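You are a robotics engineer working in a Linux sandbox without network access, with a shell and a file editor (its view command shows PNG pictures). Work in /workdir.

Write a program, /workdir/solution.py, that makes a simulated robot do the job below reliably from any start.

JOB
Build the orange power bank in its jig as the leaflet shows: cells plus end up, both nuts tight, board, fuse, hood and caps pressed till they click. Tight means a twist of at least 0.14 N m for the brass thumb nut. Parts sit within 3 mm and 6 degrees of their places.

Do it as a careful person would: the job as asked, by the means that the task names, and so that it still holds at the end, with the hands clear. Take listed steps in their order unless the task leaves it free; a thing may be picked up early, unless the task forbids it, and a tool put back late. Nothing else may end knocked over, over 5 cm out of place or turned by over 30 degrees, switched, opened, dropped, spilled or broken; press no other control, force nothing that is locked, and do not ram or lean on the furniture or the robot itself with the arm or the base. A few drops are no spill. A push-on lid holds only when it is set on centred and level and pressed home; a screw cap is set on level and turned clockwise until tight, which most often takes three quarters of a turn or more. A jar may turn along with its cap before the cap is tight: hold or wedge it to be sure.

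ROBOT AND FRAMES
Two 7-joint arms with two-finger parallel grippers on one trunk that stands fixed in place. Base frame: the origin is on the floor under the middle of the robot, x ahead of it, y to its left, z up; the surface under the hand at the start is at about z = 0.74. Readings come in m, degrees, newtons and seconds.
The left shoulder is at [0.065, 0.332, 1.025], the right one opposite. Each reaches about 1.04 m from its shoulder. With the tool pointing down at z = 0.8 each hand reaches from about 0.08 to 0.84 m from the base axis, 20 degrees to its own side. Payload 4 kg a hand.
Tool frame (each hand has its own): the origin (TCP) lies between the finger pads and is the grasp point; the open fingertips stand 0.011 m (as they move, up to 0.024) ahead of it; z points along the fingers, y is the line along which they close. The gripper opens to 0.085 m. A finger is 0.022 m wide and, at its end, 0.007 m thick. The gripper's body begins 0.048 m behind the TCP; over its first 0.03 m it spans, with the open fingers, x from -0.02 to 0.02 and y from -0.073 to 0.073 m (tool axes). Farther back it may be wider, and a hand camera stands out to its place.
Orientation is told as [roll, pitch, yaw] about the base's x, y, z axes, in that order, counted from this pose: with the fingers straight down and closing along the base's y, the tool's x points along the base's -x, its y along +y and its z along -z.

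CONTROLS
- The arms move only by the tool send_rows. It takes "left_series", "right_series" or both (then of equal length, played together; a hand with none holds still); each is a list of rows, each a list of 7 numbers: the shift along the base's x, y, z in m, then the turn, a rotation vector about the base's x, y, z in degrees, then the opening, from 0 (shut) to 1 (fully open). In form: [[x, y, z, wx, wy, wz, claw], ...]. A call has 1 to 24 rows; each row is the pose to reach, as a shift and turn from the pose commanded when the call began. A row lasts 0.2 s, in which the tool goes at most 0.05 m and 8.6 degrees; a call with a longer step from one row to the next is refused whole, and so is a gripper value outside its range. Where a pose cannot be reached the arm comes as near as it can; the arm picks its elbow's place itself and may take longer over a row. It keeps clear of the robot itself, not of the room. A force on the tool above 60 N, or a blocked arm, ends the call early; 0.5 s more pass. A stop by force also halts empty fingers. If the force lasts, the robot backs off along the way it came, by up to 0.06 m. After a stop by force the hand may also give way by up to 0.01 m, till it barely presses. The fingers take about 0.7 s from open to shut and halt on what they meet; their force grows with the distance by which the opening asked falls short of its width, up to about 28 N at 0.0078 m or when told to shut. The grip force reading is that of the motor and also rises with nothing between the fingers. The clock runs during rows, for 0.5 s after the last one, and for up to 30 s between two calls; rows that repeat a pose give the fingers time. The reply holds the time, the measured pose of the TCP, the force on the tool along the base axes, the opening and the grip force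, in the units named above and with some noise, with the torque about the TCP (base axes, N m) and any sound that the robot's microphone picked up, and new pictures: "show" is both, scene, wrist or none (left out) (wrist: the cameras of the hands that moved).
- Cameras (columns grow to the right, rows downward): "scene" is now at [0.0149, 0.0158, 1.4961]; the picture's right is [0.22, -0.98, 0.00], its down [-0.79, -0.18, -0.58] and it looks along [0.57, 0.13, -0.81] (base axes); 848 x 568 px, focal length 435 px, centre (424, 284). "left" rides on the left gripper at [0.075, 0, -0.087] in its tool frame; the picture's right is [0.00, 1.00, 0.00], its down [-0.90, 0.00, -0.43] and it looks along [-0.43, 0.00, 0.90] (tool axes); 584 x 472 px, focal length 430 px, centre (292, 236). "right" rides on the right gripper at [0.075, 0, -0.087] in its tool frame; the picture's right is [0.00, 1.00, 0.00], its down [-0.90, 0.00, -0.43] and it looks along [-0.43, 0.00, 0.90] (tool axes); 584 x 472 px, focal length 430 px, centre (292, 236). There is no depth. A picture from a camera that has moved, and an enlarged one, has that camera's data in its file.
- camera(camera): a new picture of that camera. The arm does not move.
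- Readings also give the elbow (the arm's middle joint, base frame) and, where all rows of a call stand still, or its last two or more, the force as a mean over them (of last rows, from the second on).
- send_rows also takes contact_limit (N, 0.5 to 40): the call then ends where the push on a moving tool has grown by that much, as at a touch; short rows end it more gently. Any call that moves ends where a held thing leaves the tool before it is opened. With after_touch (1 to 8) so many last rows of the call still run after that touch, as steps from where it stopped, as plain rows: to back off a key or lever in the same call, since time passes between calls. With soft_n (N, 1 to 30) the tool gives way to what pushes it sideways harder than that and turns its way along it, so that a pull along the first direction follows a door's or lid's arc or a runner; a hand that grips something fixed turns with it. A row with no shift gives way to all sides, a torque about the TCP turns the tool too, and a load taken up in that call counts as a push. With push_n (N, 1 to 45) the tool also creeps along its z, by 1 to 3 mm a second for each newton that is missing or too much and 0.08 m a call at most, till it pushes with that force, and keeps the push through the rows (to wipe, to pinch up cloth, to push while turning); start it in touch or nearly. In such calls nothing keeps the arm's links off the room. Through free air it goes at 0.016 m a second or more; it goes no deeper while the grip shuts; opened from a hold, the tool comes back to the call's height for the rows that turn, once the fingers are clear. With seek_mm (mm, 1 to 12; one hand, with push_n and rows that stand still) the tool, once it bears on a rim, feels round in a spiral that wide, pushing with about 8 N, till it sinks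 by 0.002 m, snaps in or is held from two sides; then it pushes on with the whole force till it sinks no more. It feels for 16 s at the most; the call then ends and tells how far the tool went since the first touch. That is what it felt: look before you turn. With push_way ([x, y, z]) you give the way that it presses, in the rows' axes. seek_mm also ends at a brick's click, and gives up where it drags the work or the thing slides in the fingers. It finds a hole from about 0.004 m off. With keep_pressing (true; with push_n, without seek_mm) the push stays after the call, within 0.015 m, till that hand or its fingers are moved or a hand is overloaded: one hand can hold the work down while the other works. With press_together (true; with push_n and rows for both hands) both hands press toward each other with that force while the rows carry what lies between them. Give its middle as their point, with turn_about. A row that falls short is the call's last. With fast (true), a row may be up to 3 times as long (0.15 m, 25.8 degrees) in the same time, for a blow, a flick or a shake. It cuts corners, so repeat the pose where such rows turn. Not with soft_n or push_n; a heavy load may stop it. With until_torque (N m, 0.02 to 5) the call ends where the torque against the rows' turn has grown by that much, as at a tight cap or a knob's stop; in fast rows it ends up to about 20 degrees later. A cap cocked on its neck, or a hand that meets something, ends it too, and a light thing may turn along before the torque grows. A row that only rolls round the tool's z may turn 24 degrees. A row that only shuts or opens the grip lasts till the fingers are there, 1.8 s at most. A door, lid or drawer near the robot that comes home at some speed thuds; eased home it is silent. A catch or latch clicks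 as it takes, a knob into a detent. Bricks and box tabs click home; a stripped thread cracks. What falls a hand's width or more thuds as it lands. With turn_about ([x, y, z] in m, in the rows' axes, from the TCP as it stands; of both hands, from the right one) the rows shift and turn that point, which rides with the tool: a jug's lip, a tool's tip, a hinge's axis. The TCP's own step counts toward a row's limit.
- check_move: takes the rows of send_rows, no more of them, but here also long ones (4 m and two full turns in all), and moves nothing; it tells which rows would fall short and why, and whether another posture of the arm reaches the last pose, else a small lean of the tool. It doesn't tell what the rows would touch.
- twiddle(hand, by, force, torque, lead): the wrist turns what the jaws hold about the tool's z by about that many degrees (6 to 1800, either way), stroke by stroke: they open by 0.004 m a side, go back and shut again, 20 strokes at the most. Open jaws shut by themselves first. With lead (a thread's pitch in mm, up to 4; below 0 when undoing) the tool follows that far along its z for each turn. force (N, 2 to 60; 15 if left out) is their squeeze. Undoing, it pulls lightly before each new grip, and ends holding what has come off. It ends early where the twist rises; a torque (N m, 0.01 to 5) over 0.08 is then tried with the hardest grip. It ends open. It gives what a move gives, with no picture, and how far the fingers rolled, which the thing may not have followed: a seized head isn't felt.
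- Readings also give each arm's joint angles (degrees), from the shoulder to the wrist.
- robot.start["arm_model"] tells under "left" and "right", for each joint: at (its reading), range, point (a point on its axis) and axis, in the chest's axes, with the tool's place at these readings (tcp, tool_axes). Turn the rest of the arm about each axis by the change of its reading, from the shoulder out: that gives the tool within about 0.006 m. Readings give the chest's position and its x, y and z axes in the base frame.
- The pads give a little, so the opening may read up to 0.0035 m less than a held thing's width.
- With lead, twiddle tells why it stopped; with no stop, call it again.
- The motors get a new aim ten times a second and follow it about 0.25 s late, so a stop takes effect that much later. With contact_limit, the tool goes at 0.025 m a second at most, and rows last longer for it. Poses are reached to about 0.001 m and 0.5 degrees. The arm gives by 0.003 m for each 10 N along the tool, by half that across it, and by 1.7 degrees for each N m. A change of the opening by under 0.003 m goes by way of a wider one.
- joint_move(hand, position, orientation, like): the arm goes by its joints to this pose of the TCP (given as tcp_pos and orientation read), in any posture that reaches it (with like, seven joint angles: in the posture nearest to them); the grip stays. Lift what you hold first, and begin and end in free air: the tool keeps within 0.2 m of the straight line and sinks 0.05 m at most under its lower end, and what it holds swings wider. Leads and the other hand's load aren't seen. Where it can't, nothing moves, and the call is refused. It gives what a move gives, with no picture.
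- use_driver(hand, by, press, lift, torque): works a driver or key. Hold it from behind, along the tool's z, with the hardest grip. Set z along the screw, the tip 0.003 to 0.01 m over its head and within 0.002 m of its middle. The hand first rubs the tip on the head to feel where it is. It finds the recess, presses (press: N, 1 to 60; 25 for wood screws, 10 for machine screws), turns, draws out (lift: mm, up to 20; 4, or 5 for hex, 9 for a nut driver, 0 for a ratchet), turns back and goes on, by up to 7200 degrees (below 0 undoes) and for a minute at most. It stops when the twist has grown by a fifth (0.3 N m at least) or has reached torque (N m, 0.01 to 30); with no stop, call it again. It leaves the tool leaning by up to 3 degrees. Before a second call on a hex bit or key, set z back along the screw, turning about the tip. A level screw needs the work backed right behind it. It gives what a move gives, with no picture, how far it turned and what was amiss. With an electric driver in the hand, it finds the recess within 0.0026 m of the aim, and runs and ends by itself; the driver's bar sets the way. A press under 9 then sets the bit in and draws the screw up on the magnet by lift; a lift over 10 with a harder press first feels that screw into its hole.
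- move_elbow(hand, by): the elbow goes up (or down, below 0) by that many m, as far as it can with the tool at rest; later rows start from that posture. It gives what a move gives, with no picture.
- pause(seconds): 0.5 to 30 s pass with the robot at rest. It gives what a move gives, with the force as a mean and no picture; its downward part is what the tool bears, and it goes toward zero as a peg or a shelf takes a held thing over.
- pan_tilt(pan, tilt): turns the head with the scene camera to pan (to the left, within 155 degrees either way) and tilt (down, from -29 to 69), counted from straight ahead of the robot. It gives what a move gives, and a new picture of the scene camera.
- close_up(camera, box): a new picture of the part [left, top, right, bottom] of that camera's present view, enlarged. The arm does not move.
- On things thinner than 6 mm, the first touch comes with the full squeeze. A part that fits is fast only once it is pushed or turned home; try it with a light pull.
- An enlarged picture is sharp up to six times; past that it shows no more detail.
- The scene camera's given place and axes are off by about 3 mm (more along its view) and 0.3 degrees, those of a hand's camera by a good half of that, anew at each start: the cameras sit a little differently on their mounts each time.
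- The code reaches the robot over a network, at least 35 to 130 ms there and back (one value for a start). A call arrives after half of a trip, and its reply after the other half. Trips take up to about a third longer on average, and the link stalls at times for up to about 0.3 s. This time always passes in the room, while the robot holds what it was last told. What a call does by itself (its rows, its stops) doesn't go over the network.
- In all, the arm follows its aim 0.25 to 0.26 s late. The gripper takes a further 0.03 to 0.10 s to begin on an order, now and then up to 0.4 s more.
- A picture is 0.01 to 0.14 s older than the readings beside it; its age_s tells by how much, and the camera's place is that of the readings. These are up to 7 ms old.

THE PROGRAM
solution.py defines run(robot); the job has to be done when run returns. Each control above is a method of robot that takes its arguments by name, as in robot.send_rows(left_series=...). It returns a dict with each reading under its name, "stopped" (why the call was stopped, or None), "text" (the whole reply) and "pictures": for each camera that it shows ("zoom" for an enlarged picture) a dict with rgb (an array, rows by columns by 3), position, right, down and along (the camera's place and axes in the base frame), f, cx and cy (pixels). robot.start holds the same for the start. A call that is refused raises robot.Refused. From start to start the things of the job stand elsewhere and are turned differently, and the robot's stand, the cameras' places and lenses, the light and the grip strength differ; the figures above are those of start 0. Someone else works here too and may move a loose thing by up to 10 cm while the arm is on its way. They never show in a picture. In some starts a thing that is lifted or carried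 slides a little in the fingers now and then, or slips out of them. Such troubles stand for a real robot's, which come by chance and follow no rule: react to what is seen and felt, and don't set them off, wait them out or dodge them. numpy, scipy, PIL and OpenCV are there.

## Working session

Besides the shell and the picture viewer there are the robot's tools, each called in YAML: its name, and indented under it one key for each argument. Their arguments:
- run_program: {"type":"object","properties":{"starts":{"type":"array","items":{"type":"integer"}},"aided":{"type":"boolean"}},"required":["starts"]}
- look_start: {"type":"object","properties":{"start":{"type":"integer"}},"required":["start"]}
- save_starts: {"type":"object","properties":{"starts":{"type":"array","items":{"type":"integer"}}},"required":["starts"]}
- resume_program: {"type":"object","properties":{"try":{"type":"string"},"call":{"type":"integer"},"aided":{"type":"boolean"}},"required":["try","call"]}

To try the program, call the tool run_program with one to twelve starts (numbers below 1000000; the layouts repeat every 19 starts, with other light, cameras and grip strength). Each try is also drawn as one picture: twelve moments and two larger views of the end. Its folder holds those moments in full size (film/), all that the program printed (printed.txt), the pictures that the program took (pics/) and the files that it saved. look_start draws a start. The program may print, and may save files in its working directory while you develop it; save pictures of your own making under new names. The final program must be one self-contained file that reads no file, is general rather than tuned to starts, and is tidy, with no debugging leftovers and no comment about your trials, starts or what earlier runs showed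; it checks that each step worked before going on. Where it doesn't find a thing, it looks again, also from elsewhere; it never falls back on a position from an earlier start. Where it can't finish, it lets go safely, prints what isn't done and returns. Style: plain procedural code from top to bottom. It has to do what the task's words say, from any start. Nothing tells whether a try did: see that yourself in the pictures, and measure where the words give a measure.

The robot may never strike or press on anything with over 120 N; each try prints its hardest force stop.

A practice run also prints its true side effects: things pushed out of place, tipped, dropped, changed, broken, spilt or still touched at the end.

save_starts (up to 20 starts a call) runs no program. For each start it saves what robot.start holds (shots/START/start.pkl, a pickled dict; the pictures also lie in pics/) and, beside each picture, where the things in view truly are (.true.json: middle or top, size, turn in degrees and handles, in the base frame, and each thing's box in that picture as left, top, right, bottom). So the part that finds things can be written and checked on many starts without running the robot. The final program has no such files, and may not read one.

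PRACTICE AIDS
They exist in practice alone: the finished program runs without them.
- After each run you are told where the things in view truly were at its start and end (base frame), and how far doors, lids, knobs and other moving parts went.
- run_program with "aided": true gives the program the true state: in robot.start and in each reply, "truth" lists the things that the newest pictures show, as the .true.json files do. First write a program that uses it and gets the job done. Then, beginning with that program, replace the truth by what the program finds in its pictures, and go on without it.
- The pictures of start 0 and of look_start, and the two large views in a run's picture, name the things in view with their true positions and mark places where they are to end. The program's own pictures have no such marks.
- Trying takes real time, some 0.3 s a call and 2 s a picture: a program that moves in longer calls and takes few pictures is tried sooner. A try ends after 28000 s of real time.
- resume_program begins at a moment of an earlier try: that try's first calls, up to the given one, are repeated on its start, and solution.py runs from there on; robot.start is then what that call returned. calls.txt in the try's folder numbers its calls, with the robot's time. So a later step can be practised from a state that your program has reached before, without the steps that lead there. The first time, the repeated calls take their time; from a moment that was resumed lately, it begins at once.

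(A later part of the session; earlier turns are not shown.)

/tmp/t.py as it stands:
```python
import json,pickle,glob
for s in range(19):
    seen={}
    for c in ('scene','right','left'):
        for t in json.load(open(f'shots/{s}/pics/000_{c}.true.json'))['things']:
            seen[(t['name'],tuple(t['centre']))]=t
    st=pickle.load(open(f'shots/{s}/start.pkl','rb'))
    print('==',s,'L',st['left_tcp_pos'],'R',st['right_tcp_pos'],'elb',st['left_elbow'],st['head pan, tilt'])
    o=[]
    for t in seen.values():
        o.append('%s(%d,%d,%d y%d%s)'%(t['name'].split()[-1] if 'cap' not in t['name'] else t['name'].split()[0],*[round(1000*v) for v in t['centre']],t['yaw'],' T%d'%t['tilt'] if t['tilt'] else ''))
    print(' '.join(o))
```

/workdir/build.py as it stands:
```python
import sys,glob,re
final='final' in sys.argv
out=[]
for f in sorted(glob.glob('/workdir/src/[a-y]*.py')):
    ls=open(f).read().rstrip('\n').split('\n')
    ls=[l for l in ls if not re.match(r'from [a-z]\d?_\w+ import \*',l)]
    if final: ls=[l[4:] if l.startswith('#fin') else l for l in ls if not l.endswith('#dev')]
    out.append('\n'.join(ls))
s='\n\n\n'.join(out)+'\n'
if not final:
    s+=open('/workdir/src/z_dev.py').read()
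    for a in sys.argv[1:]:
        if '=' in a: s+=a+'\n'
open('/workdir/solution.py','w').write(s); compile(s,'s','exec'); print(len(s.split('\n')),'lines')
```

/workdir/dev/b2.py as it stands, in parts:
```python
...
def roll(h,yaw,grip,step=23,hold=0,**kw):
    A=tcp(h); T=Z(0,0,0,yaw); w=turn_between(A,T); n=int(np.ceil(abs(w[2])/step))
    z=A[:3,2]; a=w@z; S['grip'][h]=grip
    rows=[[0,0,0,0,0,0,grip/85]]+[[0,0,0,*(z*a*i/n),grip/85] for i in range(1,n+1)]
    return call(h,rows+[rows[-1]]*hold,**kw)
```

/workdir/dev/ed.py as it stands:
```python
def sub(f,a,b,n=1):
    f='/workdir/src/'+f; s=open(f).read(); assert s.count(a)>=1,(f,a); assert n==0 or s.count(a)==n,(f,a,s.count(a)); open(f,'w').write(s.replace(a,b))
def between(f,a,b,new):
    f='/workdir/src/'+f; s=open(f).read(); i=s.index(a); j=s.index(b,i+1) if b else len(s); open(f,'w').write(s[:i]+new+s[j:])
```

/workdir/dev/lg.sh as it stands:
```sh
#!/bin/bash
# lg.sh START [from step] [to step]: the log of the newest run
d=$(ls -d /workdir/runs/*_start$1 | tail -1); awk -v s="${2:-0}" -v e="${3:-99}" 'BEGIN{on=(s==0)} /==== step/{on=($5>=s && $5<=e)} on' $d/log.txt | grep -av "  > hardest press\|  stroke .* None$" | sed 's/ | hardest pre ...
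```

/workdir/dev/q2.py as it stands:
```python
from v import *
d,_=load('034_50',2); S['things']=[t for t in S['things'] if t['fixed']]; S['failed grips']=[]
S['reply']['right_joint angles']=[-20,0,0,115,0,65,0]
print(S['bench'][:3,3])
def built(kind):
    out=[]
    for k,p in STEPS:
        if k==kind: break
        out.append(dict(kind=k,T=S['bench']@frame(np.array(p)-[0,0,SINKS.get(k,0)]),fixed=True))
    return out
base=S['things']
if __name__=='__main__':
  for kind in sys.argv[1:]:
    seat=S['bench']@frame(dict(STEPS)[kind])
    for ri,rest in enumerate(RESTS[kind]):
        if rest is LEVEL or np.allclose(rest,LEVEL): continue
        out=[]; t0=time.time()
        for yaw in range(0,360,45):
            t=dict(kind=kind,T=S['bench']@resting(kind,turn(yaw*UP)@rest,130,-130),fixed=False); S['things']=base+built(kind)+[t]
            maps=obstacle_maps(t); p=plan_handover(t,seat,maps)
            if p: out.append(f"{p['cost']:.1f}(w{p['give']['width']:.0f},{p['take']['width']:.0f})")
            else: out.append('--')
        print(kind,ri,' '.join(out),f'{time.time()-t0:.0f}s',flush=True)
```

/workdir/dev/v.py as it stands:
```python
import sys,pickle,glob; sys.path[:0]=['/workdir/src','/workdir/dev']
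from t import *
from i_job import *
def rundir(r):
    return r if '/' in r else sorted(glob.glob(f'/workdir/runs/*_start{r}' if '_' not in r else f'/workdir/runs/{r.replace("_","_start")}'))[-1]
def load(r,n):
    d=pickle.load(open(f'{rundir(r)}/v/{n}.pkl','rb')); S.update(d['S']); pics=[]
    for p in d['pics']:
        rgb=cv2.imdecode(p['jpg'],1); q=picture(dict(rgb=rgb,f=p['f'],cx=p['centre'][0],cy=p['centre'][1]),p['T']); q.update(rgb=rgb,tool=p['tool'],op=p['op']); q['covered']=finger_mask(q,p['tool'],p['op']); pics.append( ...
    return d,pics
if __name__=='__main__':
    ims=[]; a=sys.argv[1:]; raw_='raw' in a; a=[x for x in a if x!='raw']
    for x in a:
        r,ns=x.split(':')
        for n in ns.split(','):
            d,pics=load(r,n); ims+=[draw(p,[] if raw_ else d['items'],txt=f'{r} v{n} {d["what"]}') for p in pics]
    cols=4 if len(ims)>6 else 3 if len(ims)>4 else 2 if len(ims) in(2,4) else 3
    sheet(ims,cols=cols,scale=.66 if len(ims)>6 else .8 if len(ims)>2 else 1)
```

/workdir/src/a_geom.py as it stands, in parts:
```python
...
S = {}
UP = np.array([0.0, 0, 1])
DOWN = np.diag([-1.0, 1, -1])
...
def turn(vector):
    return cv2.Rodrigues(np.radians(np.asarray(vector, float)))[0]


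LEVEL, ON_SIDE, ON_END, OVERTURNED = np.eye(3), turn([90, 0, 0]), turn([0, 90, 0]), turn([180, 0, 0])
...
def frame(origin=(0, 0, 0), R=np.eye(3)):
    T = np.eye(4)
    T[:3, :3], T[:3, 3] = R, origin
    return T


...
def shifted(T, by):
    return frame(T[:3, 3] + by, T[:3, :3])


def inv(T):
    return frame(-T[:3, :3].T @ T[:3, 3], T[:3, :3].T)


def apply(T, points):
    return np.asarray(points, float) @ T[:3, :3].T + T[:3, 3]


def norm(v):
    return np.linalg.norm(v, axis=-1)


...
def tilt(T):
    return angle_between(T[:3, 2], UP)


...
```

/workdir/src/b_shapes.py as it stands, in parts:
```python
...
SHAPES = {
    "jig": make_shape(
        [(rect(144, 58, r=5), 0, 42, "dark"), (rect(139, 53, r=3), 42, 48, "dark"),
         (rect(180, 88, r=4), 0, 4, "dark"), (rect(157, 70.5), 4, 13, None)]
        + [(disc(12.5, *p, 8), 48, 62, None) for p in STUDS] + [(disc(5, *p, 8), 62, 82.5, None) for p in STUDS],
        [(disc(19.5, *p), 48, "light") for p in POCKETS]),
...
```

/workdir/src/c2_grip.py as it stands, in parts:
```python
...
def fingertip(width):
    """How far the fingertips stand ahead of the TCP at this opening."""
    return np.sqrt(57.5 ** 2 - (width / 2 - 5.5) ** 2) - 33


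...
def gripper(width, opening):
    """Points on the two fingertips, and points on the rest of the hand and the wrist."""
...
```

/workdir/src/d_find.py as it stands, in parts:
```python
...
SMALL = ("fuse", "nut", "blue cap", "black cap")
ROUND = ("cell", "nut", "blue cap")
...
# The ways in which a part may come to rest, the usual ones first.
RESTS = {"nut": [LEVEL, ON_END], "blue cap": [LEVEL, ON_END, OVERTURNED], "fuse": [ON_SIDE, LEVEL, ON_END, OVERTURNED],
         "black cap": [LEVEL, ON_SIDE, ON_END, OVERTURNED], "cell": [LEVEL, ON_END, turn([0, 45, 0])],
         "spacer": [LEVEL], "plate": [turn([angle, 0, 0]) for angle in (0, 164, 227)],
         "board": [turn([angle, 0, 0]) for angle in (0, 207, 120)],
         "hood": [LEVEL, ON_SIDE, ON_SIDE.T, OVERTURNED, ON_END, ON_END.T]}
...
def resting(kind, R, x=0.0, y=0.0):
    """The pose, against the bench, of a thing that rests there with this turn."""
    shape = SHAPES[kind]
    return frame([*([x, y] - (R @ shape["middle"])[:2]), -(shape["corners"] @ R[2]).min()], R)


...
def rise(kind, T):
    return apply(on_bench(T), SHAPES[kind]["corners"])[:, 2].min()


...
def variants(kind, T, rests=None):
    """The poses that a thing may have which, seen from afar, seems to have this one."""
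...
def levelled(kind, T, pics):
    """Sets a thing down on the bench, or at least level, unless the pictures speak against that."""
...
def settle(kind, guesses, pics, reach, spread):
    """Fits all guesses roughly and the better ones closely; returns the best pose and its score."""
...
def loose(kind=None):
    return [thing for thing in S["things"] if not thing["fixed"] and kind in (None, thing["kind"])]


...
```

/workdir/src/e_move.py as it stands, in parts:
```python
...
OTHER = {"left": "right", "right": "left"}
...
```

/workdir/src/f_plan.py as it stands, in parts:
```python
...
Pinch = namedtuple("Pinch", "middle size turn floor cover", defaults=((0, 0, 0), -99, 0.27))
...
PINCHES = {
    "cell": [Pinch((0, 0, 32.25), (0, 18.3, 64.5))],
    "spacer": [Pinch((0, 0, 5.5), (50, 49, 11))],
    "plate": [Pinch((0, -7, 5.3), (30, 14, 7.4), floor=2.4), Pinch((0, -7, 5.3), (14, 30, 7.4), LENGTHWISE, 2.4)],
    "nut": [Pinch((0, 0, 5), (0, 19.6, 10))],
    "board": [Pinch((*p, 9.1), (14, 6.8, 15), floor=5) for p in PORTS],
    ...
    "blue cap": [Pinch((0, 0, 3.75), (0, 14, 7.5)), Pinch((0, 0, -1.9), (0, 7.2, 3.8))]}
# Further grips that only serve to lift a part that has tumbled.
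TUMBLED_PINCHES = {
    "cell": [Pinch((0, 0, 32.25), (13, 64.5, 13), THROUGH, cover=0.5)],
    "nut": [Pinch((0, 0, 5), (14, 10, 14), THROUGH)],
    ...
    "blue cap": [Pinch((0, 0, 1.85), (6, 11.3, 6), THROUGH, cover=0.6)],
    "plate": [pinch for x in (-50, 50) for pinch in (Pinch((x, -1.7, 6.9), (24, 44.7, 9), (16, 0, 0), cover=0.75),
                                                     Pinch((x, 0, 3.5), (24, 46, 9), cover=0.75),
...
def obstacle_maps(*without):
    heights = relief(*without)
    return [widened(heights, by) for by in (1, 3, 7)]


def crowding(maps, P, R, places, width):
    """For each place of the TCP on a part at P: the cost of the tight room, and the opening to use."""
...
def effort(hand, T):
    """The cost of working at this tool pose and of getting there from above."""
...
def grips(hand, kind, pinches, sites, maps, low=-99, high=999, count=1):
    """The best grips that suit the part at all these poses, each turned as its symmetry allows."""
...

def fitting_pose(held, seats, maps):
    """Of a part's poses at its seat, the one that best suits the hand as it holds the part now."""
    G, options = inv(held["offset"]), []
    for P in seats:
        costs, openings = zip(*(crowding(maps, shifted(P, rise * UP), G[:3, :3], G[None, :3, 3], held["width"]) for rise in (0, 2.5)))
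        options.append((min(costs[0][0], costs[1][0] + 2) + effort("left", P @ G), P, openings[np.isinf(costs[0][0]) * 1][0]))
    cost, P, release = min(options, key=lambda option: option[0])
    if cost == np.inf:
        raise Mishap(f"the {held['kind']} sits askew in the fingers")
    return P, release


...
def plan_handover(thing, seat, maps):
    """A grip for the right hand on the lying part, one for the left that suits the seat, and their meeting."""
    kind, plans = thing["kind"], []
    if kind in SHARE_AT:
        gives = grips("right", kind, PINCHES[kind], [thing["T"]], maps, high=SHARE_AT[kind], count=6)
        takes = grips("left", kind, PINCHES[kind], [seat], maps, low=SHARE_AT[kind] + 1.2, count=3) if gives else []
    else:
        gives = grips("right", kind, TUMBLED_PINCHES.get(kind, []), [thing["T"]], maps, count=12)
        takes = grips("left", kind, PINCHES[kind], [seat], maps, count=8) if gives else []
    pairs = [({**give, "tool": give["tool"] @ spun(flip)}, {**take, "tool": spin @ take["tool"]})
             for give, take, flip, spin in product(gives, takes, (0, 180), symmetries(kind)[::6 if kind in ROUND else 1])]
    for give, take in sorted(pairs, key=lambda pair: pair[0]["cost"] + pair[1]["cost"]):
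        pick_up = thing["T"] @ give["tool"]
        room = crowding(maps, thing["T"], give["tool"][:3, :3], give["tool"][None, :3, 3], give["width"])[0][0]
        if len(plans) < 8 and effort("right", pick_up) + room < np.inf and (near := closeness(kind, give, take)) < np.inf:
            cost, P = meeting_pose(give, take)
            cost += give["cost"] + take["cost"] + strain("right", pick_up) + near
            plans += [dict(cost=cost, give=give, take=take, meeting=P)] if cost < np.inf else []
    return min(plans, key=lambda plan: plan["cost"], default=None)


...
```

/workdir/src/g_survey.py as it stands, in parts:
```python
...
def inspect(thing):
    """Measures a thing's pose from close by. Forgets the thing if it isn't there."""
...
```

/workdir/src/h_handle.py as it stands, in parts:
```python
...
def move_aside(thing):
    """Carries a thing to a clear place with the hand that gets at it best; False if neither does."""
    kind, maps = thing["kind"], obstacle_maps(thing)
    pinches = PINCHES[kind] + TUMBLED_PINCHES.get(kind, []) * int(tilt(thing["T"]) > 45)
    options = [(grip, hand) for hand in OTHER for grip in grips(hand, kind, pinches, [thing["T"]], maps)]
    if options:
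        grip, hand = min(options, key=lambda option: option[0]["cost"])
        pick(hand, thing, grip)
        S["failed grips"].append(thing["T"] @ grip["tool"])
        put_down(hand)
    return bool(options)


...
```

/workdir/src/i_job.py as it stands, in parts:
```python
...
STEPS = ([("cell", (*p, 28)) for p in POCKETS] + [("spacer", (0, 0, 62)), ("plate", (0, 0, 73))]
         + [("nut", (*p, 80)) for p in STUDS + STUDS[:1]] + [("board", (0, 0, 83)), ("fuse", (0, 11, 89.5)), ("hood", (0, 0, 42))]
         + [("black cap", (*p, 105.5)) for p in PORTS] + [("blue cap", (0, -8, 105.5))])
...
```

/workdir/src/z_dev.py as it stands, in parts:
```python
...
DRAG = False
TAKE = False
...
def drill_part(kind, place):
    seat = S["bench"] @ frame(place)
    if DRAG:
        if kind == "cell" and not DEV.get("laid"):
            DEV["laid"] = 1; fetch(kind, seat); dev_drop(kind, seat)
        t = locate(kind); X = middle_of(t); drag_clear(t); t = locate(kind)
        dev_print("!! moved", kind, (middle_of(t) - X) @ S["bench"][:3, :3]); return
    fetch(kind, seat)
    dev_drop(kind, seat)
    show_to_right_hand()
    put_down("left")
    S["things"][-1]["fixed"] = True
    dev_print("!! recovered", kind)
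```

View /tmp/a.png

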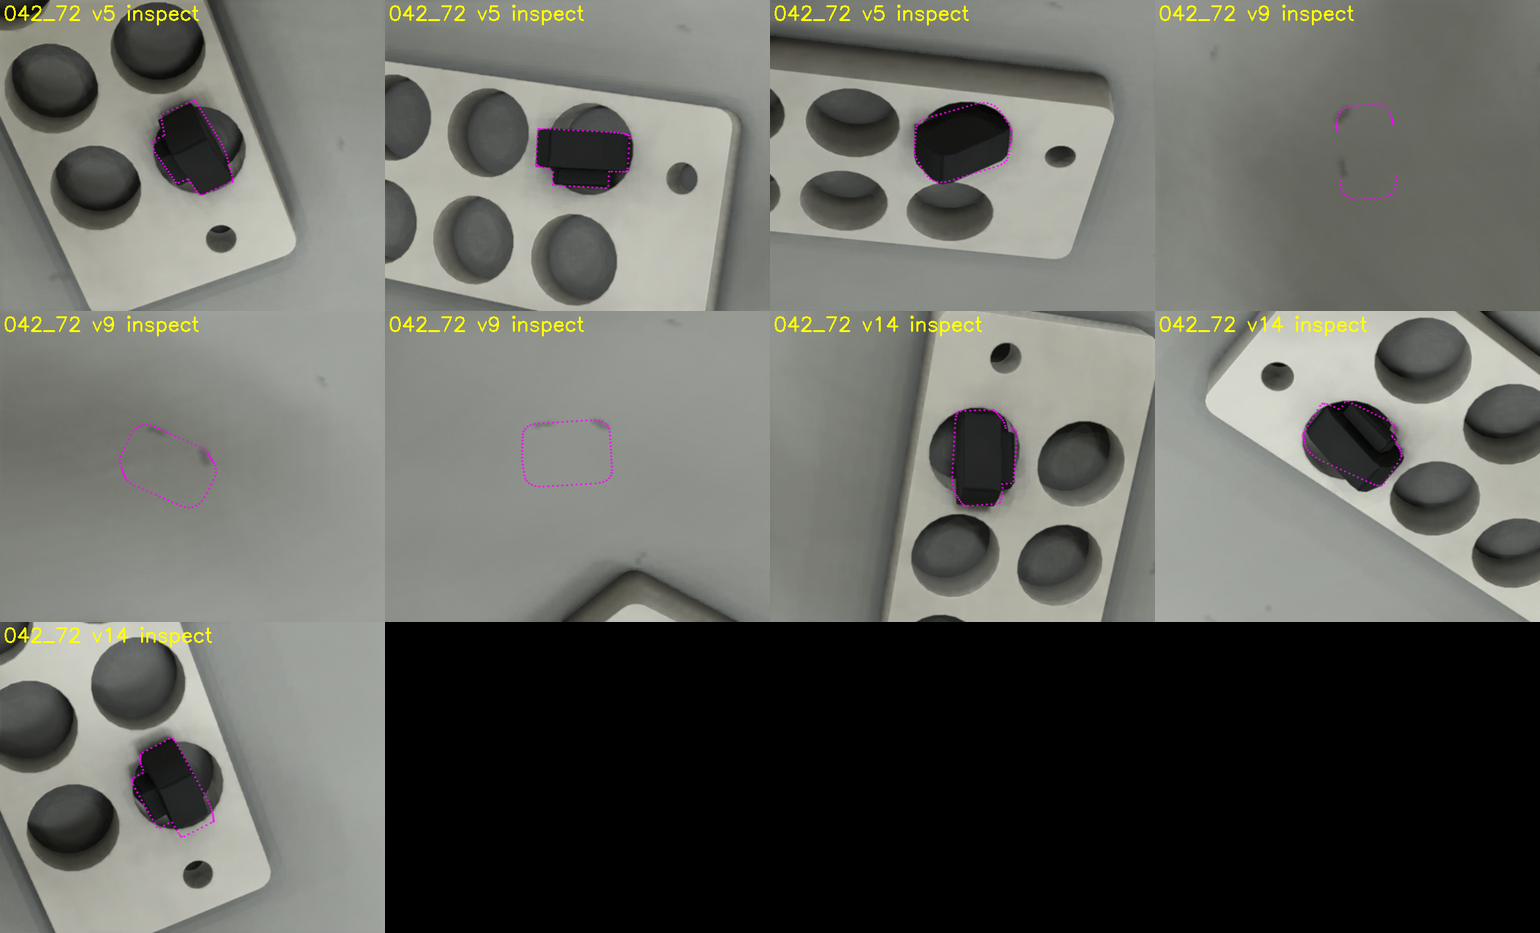

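```bash
cd /workdir/dev; cat > /tmp/e4.py <<'E'
from ed import *
between('f_plan.py','    "cell": [Pinch((0, 0, 32.25), (13, 64.5, 13)','    "plate": [pinch for x','')
sub('f_plan.py','# Further grips that only serve to lift a part that has tumbled.','# Further grips that only serve to lift a large part that has tumbled.')
sub('f_plan.py','''def fitting_pose(''','''def rough_grips(hand, thing, maps):
    """Grips from straight above on whatever sticks out of a part, across one of its narrow ways."""
    points, found = apply(thing["T"], SHAPES[thing["kind"]]["point"]), []
    top, turns = points[:, 2].max(), np.array([turn(yaw * UP) @ DOWN for yaw in range(0, 360, 3)])
    for depth in (4, 5.5, 7.5, 10, 14):
        spans, upper = (points[points[:, 2] > top - share * depth] @ turns for share in (1, 0.6))
        widths, slopes = np.ptp(spans[..., 1], axis=1), np.ptp(spans[..., 1], axis=1) - np.ptp(upper[..., 1], axis=1)
        for i in np.flatnonzero((widths <= np.minimum(np.roll(widths, 1), np.roll(widths, -1))) & (widths > 4) & (widths < 70)):
            centre, width = turns[i] @ (spans[i].min(0) + spans[i].max(0)) / 2, round(widths[i])
            T = frame([*centre[:2], top - depth + fingertip(width)], turns[i])
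            (cost,), (opening,) = crowding(maps, T, LEVEL, np.zeros((1, 3)), width)
            cost += effort(hand, T) + 2 + 12 / depth + slopes[i] / 2
            found += [dict(cost=cost, tool=inv(thing["T"]) @ T, width=width, opening=opening)] if cost < np.inf else []
    return found


def fitting_pose(''')
sub('h_handle.py','''    options = [(grip, hand) for hand in OTHER for grip in grips(hand, kind, pinches, [thing["T"]], maps)]
''','''    options = [(grip, hand) for hand in OTHER for grip in grips(hand, kind, pinches, [thing["T"]], maps)
               + (rough_grips(hand, thing, maps) if kind in SMALL + ROUND else [])]
''')
sub('z_dev.py','''    if DRAG:
''','''    if TAKE:
        for t in loose(kind):
            if inspect(t) and tilt(t["T"]) < 45: t["fixed"] = True
    if DRAG:
''')
E
PYTHONPATH=. python /tmp/e4.py; sed -n 18,32p ../src/f_plan.py; cat > q6.py <<'E'
from q2 import *
def show(t):
    maps=obstacle_maps(t); t0=time.time()
    g=sorted([g for h in OTHER for g in rough_grips(h,t,maps)],key=lambda g:g['cost'])
    top=apply(t['T'],SHAPES[t['kind']]['point'])[:,2].max()
    print(t['kind'],[(round(float(x['cost']),1),x['width'],x['opening'].item(),round(float(top-(t['T']@x['tool'])[2,3]+fingertip(x['width'])),1)) for x in g[:12:2]],f'{time.time()-t0:.1f}s')
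for kind,ri,x,y,yaw in (("black cap",1,0,-42,0),("black cap",1,-30,-51,0),("black cap",1,-30,-51,180),("cell",1,0,-53,0),("cell",1,100,0,90),("fuse",0,0,-48,0),("nut",1,10,-54,0),("nut",1,100,-150,0),("blue cap",1,10,-52,0),("blue cap",0,100,-152,0),("black cap",1,-325,0,90)):
    rest=RESTS[kind][ri]
    t=dict(kind=kind,T=S['bench']@resting(kind,turn(yaw*UP)@rest,x,y),fixed=False); S['things']=base+built(kind)+[t]
    if kind=="black cap" and y==-42: t['T']=shifted(t['T'],4*UP)
    show(t)
for r,n in (('042_72',5),('042_72',14),('042_72',17),('040_72',36)):
    d,pics=load(r,n); T=levelled('black cap',d['items'][0][1],pics)
    t=min(loose('black cap'),key=lambda t:norm((t['T']-T)[:3,3])); t['T']=T; show(t)
E
python q6.py; cd ..; python build.py TAKE=True 'DRILL=["black cap"]' MAX_TIME=640
```

```text
    "blue cap": [Pinch((0, 0, 3.75), (0, 14, 7.5)), Pinch((0, 0, -1.9), (0, 7.2, 3.8))]}
# Further grips that only serve to lift a large part that has tumbled.
TUMBLED_PINCHES = {
    "plate": [pinch for x in (-50, 50) for pinch in (Pinch((x, -1.7, 6.9), (24, 44.7, 9), (16, 0, 0), cover=0.75),
                                                     Pinch((x, 0, 3.5), (24, 46, 9), cover=0.75),
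                                                     Pinch((x, -18, 0.8), (24, 1.6, 10), THROUGH, cover=0.75))],
    "board": [pinch for x in (-30, 30) for pinch in (Pinch((x, 4.1, 8.9), (20, 36.4, 9), (-27, 0, 0), cover=0.75),
                                                     Pinch((x, 0, 3.5), (20, 40, 9), cover=0.75),
                                                     Pinch((x, 16, 0.8), (20, 1.6, 8), THROUGH, cover=0.75))],
    "hood": [pinch for x in (-56, 56) for pinch in (Pinch((x, 0, 31.5), (24, 58, 63), cover=0.75),
                                                    Pinch((x, -21, 31.5), (24, 63, 16), THROUGH, cover=0.75),
                                                    Pinch((x, 21, 31.5), (24, 63, 16), THROUGH, cover=0.75))]}
# In the handover of a small part the giving fingers stay below this height on the part, the taking ones above it.
SHARE_AT = {"cell": 38, "nut": 4.2, "fuse": 5.3, "black cap": 3.2, "blue cap": 3.2}
SLACKS = {10: 0, 5.5: 0.5}
[539.69 155.01 739.76]
black cap [] 0.2s
black cap [] 0.2s
black cap [] 0.2s
cell [(5.3, 65, 75.0, 4.0), (5.6, 65, 75.0, 4.0)] 0.2s
cell [(5.2, 65, 75.0, 4.0), (5.5, 65, 75.0, 4.0)] 0.2s
fuse [] 0.2s
nut [(3.5, 10, 20.0, 10.0), (3.8, 10, 20.0, 10.0), (4.1, 10, 20.0, 7.5), (4.2, 10, 20.0, 10.0), (4.6, 10, 20.0, 7.5), (4.7, 10, 20.0, 5.5)] 0.2s
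nut [(3.1, 10, 20.0, 14.0), (3.4, 20, 30.0, 14.0), (3.4, 20, 30.0, 14.0), (3.5, 10, 20.0, 14.0), (3.7, 10, 20.0, 10.0), (3.9, 10, 20.0, 10.0)] 0.2s
blue cap [] 0.3s
blue cap [(3.4, 14, 24.0, 10.0), (3.4, 14, 24.0, 10.0), (3.5, 14, 24.0, 10.0), (3.5, 14, 24.0, 10.0), (3.5, 14, 24.0, 10.0), (3.5, 14, 24.0, 10.0)] 0.8s
black cap [] 0.2s
black cap [(5.3, 8, 18.0, 4.0), (5.4, 8, 18.0, 4.0), (5.8, 12, 22.0, 7.5), (5.9, 12, 22.0, 7.5), (6.3, 12, 22.0, 5.5), (6.5, 12, 22.0, 5.5)] 0.1s
black cap [(4.5, 19, 29.0, 5.5), (4.9, 19, 29.0, 5.5), (5.5, 7, 17.0, 4.0), (5.6, 7, 17.0, 4.0), (5.9, 19, 29.0, 5.5), (6.3, 11, 21.0, 5.5)] 0.2s
black cap [(4.0, 12, 22.0, 7.5), (4.7, 12, 22.0, 7.5), (5.5, 8, 18.0, 4.0), (6.2, 12, 22.0, 5.5), (6.9, 12, 22.0, 5.5), (7.2, 11, 21.0, 4.0)] 0.2s
black cap [(4.5, 19, 29.0, 5.5), (4.8, 19, 29.0, 5.5), (5.1, 7, 17.0, 4.0), (5.6, 19, 29.0, 4.0), (5.6, 7, 17.0, 4.0), (5.9, 19, 29.0, 4.0)] 0.2s
1859 lines
```

run_program:
  starts: [21,68]
  aided: true

```text
start 21: the program ran to its end; ended at 648 s after 402 calls; force stops 0; side effects: none; picture: runs/043_start21/film.png
truly, at the start (base frame, m): teal cell middle [0.736, 0.44, 0.775], turned -130.0 degrees; teal cell middle [0.736, 0.4, 0.775], turned -93.0 degrees; teal cell middle [0.736, 0.36, 0.775], turned -56.0 degrees; teal cell middle [0.736, 0.32, 0.775], turned -19.0 degrees; teal cell middle [0.694, 0.44, 0.775], turned 18.0 degrees; teal cell middle [0.694, 0.4, 0.775], turned 55.0 degrees; teal cell middle [0.694, 0.36, 0.775], turned 92.0 degrees; teal cell middle [0.694, 0.32, 0.775], turned 129.0 degrees; white cell spacer middle [0.516, -0.027, 0.746], turned -86.0 degrees; red contact plate middle [0.46, 0.144, 0.748], turned 66.0 degrees; brass thumb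 nut middle [0.728, 0.211, 0.745], turned -127.0 degrees; brass thumb nut middle [0.653, 0.266, 0.745], turned -68.0 degrees; blue control board middle [0.493, 0.317, 0.748], turned -97.0 degrees; yellow fuse middle [0.507, -0.137, 0.743], turned 49.0 degrees; orange hood middle [0.725, 0.05, 0.771], turned 94.0 degrees; blue button cap middle [0.689, 0.161, 0.746], turned 140.0 degrees
truly, at the end (base frame, m): teal cell middle [0.736, 0.44, 0.775], turned -130.0 degrees; teal cell middle [0.736, 0.4, 0.775], turned -93.0 degrees; teal cell middle [0.736, 0.36, 0.775], turned -56.0 degrees; teal cell middle [0.736, 0.32, 0.775], turned -19.0 degrees; teal cell middle [0.694, 0.44, 0.775], turned 18.0 degrees; teal cell middle [0.694, 0.4, 0.775], turned 55.0 degrees; teal cell middle [0.694, 0.36, 0.775], turned 92.0 degrees; teal cell middle [0.694, 0.32, 0.775], turned 129.0 degrees; white cell spacer middle [0.516, -0.027, 0.746], turned -86.0 degrees; red contact plate middle [0.46, 0.144, 0.748], turned 66.0 degrees; brass thumb nut middle [0.728, 0.211, 0.745], turned -127.0 degrees; blue control board middle [0.493, 0.317, 0.748], turned -97.0 degrees; yellow fuse middle [0.507, -0.137, 0.743], turned 49.0 degrees; orange hood middle [0.725, 0.05, 0.771], turned 94.0 degrees; black dust cap middle [0.503, 0.008, 0.754], turned 85.0 degrees; black dust cap middle [0.616, 0.108, 0.745], turned 167.0 degrees
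[351s] Trouble: no black cap was found.
[458s] Trouble: no black cap was found.
[568s] Trouble: no black cap was found.
[648s] Cut short.

start 68: the program ran to its end; ended at 652 s after 348 calls; force stops 0; side effects: none; picture: runs/043_start68/film.png
truly, at the start (base frame, m): teal cell middle [0.686, 0.39, 0.775], turned -130.0 degrees; teal cell middle [0.686, 0.35, 0.775], turned -93.0 degrees; teal cell middle [0.686, 0.31, 0.775], turned -56.0 degrees; teal cell middle [0.686, 0.27, 0.775], turned -19.0 degrees; teal cell middle [0.644, 0.39, 0.775], turned 18.0 degrees; teal cell middle [0.644, 0.35, 0.775], turned 55.0 degrees; teal cell middle [0.644, 0.31, 0.775], turned 92.0 degrees; teal cell middle [0.644, 0.27, 0.775], turned 129.0 degrees; white cell spacer middle [0.5, -0.035, 0.746], turned -88.0 degrees; red contact plate middle [0.464, 0.383, 0.754], turned -18.0 degrees; brass thumb nut middle [0.696, 0.075, 0.745], turned 167.0 degrees; brass thumb nut middle [0.603, 0.103, 0.745], turned -110.0 degrees; blue control board middle [0.585, 0.339, 0.757], turned -84.0 degrees; yellow fuse middle [0.462, -0.063, 0.743], turned -109.0 degrees; orange hood middle [0.702, -0.09, 0.771], turned -103.0 degrees; blue button cap middle [0.653, 0.026, 0.746], turned 27.0 degrees
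truly, at the end (base frame, m): teal cell middle [0.686, 0.39, 0.775], turned -130.0 degrees; teal cell middle [0.686, 0.35, 0.775], turned -93.0 degrees; teal cell middle [0.686, 0.31, 0.775], turned -56.0 degrees; teal cell middle [0.686, 0.27, 0.775], turned -19.0 degrees; teal cell middle [0.644, 0.39, 0.775], turned 18.0 degrees; teal cell middle [0.644, 0.35, 0.775], turned 55.0 degrees; teal cell middle [0.644, 0.31, 0.775], turned 92.0 degrees; teal cell middle [0.644, 0.27, 0.775], turned 129.0 degrees; white cell spacer middle [0.5, -0.035, 0.746], turned -88.0 degrees; red contact plate middle [0.464, 0.383, 0.754], turned -18.0 degrees; blue control board middle [0.585, 0.339, 0.757], turned -84.0 degrees; yellow fuse middle [0.462, -0.063, 0.743], turned -109.0 degrees; orange hood middle [0.702, -0.09, 0.771], turned -103.0 degrees; blue button cap middle [0.653, 0.026, 0.746], turned 27.0 degrees; black dust cap middle [0.385, 0.05, 0.746], turned 114.0 degrees; black dust cap middle [0.414, -0.009, 0.746], turned -129.0 degrees
[373s] Trouble: the left hand could not take the black cap.
[490s] Trouble: the left hand could not take the black cap.
[621s] Trouble: the left hand could not take the black cap.
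[652s] Cut short.
```

```bash
cd /workdir; for s in 21 68; do W=200 dev/lg.sh $s 0 5 | grep -a "take\|held\|!!\|plan"; done
```

```text
351 #193 !! Trouble: no black cap was found.
458 #270 !! Trouble: no black cap was found.
568 #351 !! Trouble: no black cap was found.
648 #402 !! Cut short.
246 #125 plan black cap direct inf None
311 #156 plan black cap direct inf handover 7.2
359 #179   held v8 black cap 0.78 [ 0.3  0.  -0.4][ 0.   0.6 -0. ] [134.5 -99.8 241.5] yaw -89.7 tilt 45.5
365 #183   take there [ 0.2 -0.8  0.1] open 21.7 18.9 0.0 [-0.2 -0.5  0.5] [-0.3  0.2  0.3]
366 #184   take shut [-1.  -1.   1.2] open 0.0 18.9 24.0 [-0.3 -0.8  3. ] [ 0.5  0.7 -3.7]
368 #185   take later [-0.9 -0.9  1.2] open 0.0 18.9 24.1 [-0.7  0.   2.5] [ 0.7  1.3 -2.6]
370 #189   take v9 black cap  [135.4 -99.7 241.2] yaw -89.7 tilt 45.7
373 #192 !! Trouble: the left hand could not take the black cap.
440 #227 plan black cap direct inf handover 7.2
477 #247   held v13 black cap 0.76 [-0.1  0.2  0. ][ 0.1  0.2 -0.1] [134.1 -99.3 241.1] yaw -89.7 tilt 45.4
483 #251   take there [-0.2  0.1  0.3] open 22.4 18.9 0.1 [0.3 0.5 0.5] [-0.8 -0.2 -0.6]
484 #252   take shut [-0.2 -0.   0.3] open 11.7 18.9 30.0 [-0.1  0.7 -1.4] [ 0.3 -0.3  0. ]
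485 #253   take later [ 0.  -0.1  0.1] open 11.7 18.9 30.2 [ 0.2  0.4 -0.2] [-0.8  0.8  0.1]
487 #257   take v14 black cap  [134.1 -99.6 240.9] yaw -90.0 tilt 45.3
490 #260 !! Trouble: the left hand could not take the black cap.
564 #296 plan black cap direct inf handover 7.3
605 #319   held v18 black cap 0.76 [0.2 0.2 0.1][-0.   0.3 -0. ] [134.1 -99.6 240.7] yaw -89.9 tilt 45.2
614 #326   take there [-0.1 -0.  -0.2] open 21.5 18.6 0.0 [ 0.2 -1.   0.3] [ 0.1  0.1 -0.1]
615 #327   take shut [-0.   0.1 -0.3] open 11.8 18.6 29.6 [ 0.7  1.  -0. ] [ 0.1  0.1 -0.1]
616 #328   take later [-0.   0.1 -0.3] open 11.8 18.6 30.4 [0.2 0.7 0.3] [-0.3  0.4 -0.5]
618 #332   take v19 black cap  [134.  -99.6 240.6] yaw -90.0 tilt 45.2
621 #335 !! Trouble: the left hand could not take the black cap.
652 #347 !! Cut short.
```

```bash
cd /workdir/dev; python v.py 043_68:9,14 raw;  W=330 ./lg.sh 21 0 5 | head -20
```

```text
61 #24 cal left 0.93 [589.8 204.9 739.8] [ 0.3  1.3 -2.  -0.1  0.   0. ]
108 #44 cal right 0.93 [589.9 204.9 739.9] [ 1.   1.6  2.  -0.  -0.  -0. ]
161 #85 stock v1 hood [155 135  31] 0.72; plate [  61 -130    8] 0.73; board [-112  -98    9] 0.61; spacer [232 -74   5] 0.56; black cap [95 27  4] 0.51; blue cap [ 44 100   5] 0.51; fuse [342 -83   2] 0.45; black cap [196 -86  15] 0.41; nut [ -6 137   5] 0.41; nut [-61  63   5] 0.40 missing {}
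161 #85 ==== step 0 black cap cpu 36
205 #99   inspect v2 black cap 0.59 [97.1 26.1  5.5] yaw 76.5 tilt 35.9
234 #112   inspect v3 black cap 0.51 [196.9 -88.4  12.3] yaw 173.5 tilt 19.9
290 #152 stock v4 hood [155 135  31] 0.72; plate [  61 -130    8] 0.73; board [-112  -98    9] 0.61; spacer [232 -74   5] 0.56; blue cap [ 44 100   5] 0.51; fuse [342 -83   2] 0.45; nut [ -6 137   5] 0.41; nut [-61  63   5] 0.40 missing {}
351 #193 stock v5 hood [155 135  31] 0.72; plate [  61 -130    8] 0.73; board [-112  -98    9] 0.61; spacer [232 -74   5] 0.56; blue cap [ 44 100   5] 0.51; fuse [342 -83   2] 0.45; nut [ -6 137   5] 0.41; nut [-61  63   5] 0.40 missing {}
351 #193 !! Trouble: no black cap was found.
351 #193 ==== step 0 black cap cpu 64
404 #231 stock v6 hood [155 135  31] 0.72; plate [  61 -130    8] 0.73; board [-112  -98    9] 0.61; spacer [232 -74   5] 0.56; blue cap [ 44 100   5] 0.51; fuse [342 -83   2] 0.45; nut [ -6 137   5] 0.41; nut [-61  63   5] 0.40 missing {}
458 #270 stock v7 hood [155 135  31] 0.72; plate [  61 -130    8] 0.73; board [-112  -98    9] 0.61; spacer [232 -74   5] 0.56; blue cap [ 44 100   5] 0.51; fuse [342 -83   2] 0.45; nut [ -6 137   5] 0.41; nut [-61  63   5] 0.40 missing {}
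458 #270 !! Trouble: no black cap was found.
458 #270 ==== step 0 black cap cpu 82
514 #310 stock v8 hood [155 135  31] 0.72; plate [  61 -130    8] 0.73; board [-112  -98    9] 0.61; spacer [232 -74   5] 0.56; blue cap [ 44 100   5] 0.51; fuse [342 -83   2] 0.45; nut [ -6 137   5] 0.41; nut [-61  63   5] 0.40 missing {}
568 #351 stock v9 hood [155 135  31] 0.72; plate [  61 -130    8] 0.73; board [-112  -98    9] 0.61; spacer [232 -74   5] 0.56; blue cap [ 44 100   5] 0.51; fuse [342 -83   2] 0.45; nut [ -6 137   5] 0.41; nut [-61  63   5] 0.40 missing {}
568 #351 !! Trouble: no black cap was found.
568 #351 ==== step 0 black cap cpu 100
622 #389 stock v10 hood [155 135  31] 0.72; plate [  61 -130    8] 0.73; board [-112  -98    9] 0.61; spacer [232 -74   5] 0.56; blue cap [ 44 100   5] 0.51; fuse [342 -83   2] 0.45; nut [ -6 137   5] 0.41; nut [-61  63   5] 0.40 missing {}
648 #402 !! Cut short.
```

View /tmp/a.png

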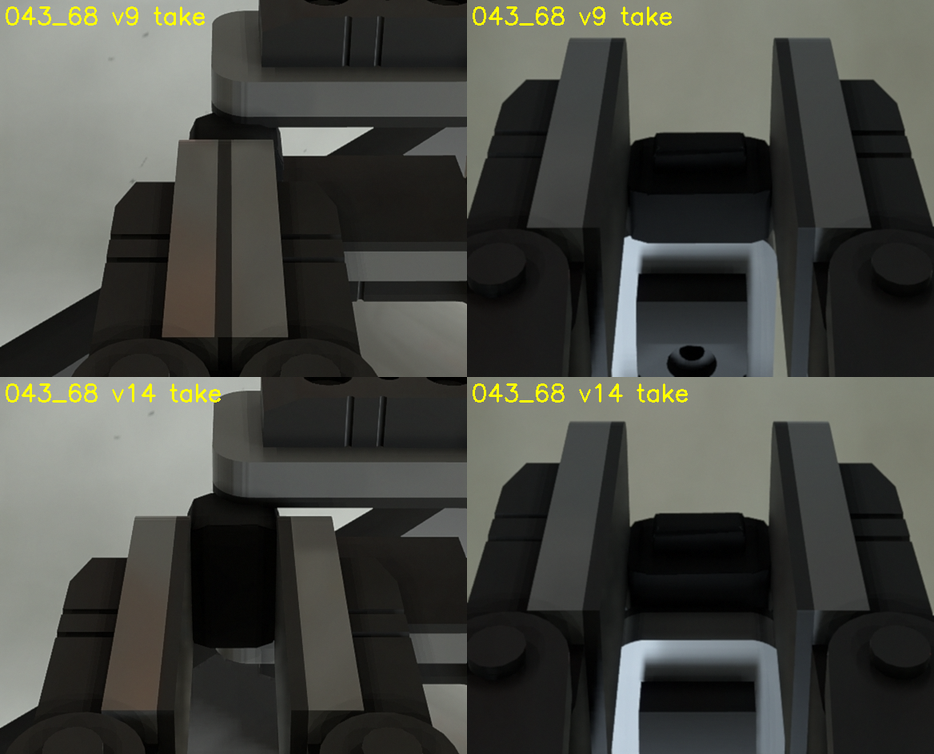

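```bash
cd /workdir/dev; cat > /tmp/e5.py <<'E'
from ed import *
between('f_plan.py','# In the handover of a small part','SLACKS =','''# In the handover of a small part the giving fingers stay below the first height on it, the taking ones above the second.
SHARE_AT = {"cell": (38, 39.2), "nut": (4.2, 5), "fuse": (5.3, 6.2), "black cap": (3.2, 3.1), "blue cap": (3.2, 3.1)}
''')
sub('f_plan.py','high=SHARE_AT[kind], count=6','high=SHARE_AT[kind][0], count=6')
sub('f_plan.py','low=SHARE_AT[kind] + 1.2, count=3','low=SHARE_AT[kind][1], count=3')
between('d_find.py','RESTS = {','         "spacer": [LEVEL]','''RESTS = {"nut": [LEVEL, ON_END], "cell": [LEVEL, ON_END, turn([0, 45, 0])], "fuse": [ON_SIDE, LEVEL, ON_END, OVERTURNED],
         "black cap": [LEVEL, ON_SIDE, ON_END, OVERTURNED, turn([36, 0, 0])],
         "blue cap": [LEVEL, ON_END, OVERTURNED, turn([48, 0, 0])],
''')
E
PYTHONPATH=. python /tmp/e5.py; cat > q7.py <<'E'
from q2 import *
for kind,ri in (("black cap",4),("blue cap",3),("black cap",1),("blue cap",1),("black cap",3)):
    seat=S['bench']@frame(dict(STEPS)[kind]); out=[]
    for yaw in range(0,360,60):
        t=dict(kind=kind,T=S['bench']@resting(kind,turn(yaw*UP)@RESTS[kind][ri],125,-110),fixed=False); S['things']=base+built(kind)+[t]
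        maps=obstacle_maps(t); d=grips("left", kind, PINCHES[kind], [t["T"], shifted(seat, -0.5 * UP)], maps); p=plan_handover(t,seat,maps)
        out.append((f"{d[0]['cost']:.1f}w{d[0]['width']:.0f}" if d else '--')+'/'+(f"{p['cost']:.1f}w{p['give']['width']:.0f},{p['take']['width']:.0f} z{apply(p['take']['tool'],gripper(p['take']['width'],24)[0])[:,2].min():.1f}" if p else '--'))
    print(kind,ri,' | '.join(out),flush=True)
E
python q7.py; python - <<'E'
from v import *
for r,n in (('040_60',66),('040_60',64),('043_21',2),('043_21',3),('040_60',72)):
    d,pics=load(r,n); T0=d['items'][0][1]
    T,sc=settle('black cap',variants('black cap',T0),pics,4,(8,8,8,20,20,20)); print(r,n,tilt(T0).round(1),'->',tilt(T).round(1),round(sc,2),rise('black cap',T).round(1))
E
```

```text
[539.69 155.01 739.76]
black cap 4 3.7w19/-- | 3.2w19/-- | 3.4w19/-- | 3.5w19/-- | 2.8w19/-- | 4.2w19/--
blue cap 3 4.2w14/-- | 4.0w14/-- | 4.3w14/-- | 4.5w14/-- | 4.2w14/-- | 5.5w14/--
black cap 1 --/6.6w19,12 z3.4 | --/6.6w19,12 z3.4 | --/6.6w19,12 z3.4 | --/6.6w19,12 z3.4 | --/6.6w19,12 z3.4 | --/6.7w19,12 z3.4
blue cap 1 --/5.1w14,14 z3.4 | --/5.3w14,14 z3.4 | --/5.8w14,14 z3.4 | --/5.3w14,14 z3.4 | --/5.2w14,14 z3.4 | --/--
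black cap 3 --/7.3w12,12 z3.4 | --/7.3w12,12 z3.4 | --/7.4w12,12 z3.4 | --/7.3w12,12 z3.4 | --/7.3w12,12 z3.4 | --/7.4w12,12 z3.4
040_60 66 8.1 -> 38.0 0.81 -0.1
040_60 64 35.5 -> 37.8 0.81 -0.2
043_21 2 35.9 -> 36.1 0.59 -0.0
043_21 3 19.9 -> 19.9 0.51 4.9
040_60 72 0.9 -> 0.9 0.85 0.2
```

```bash
cd /workdir; python build.py MAX_TIME=3300 MAX_TROUBLES=12
```

```text
1859 lines
```

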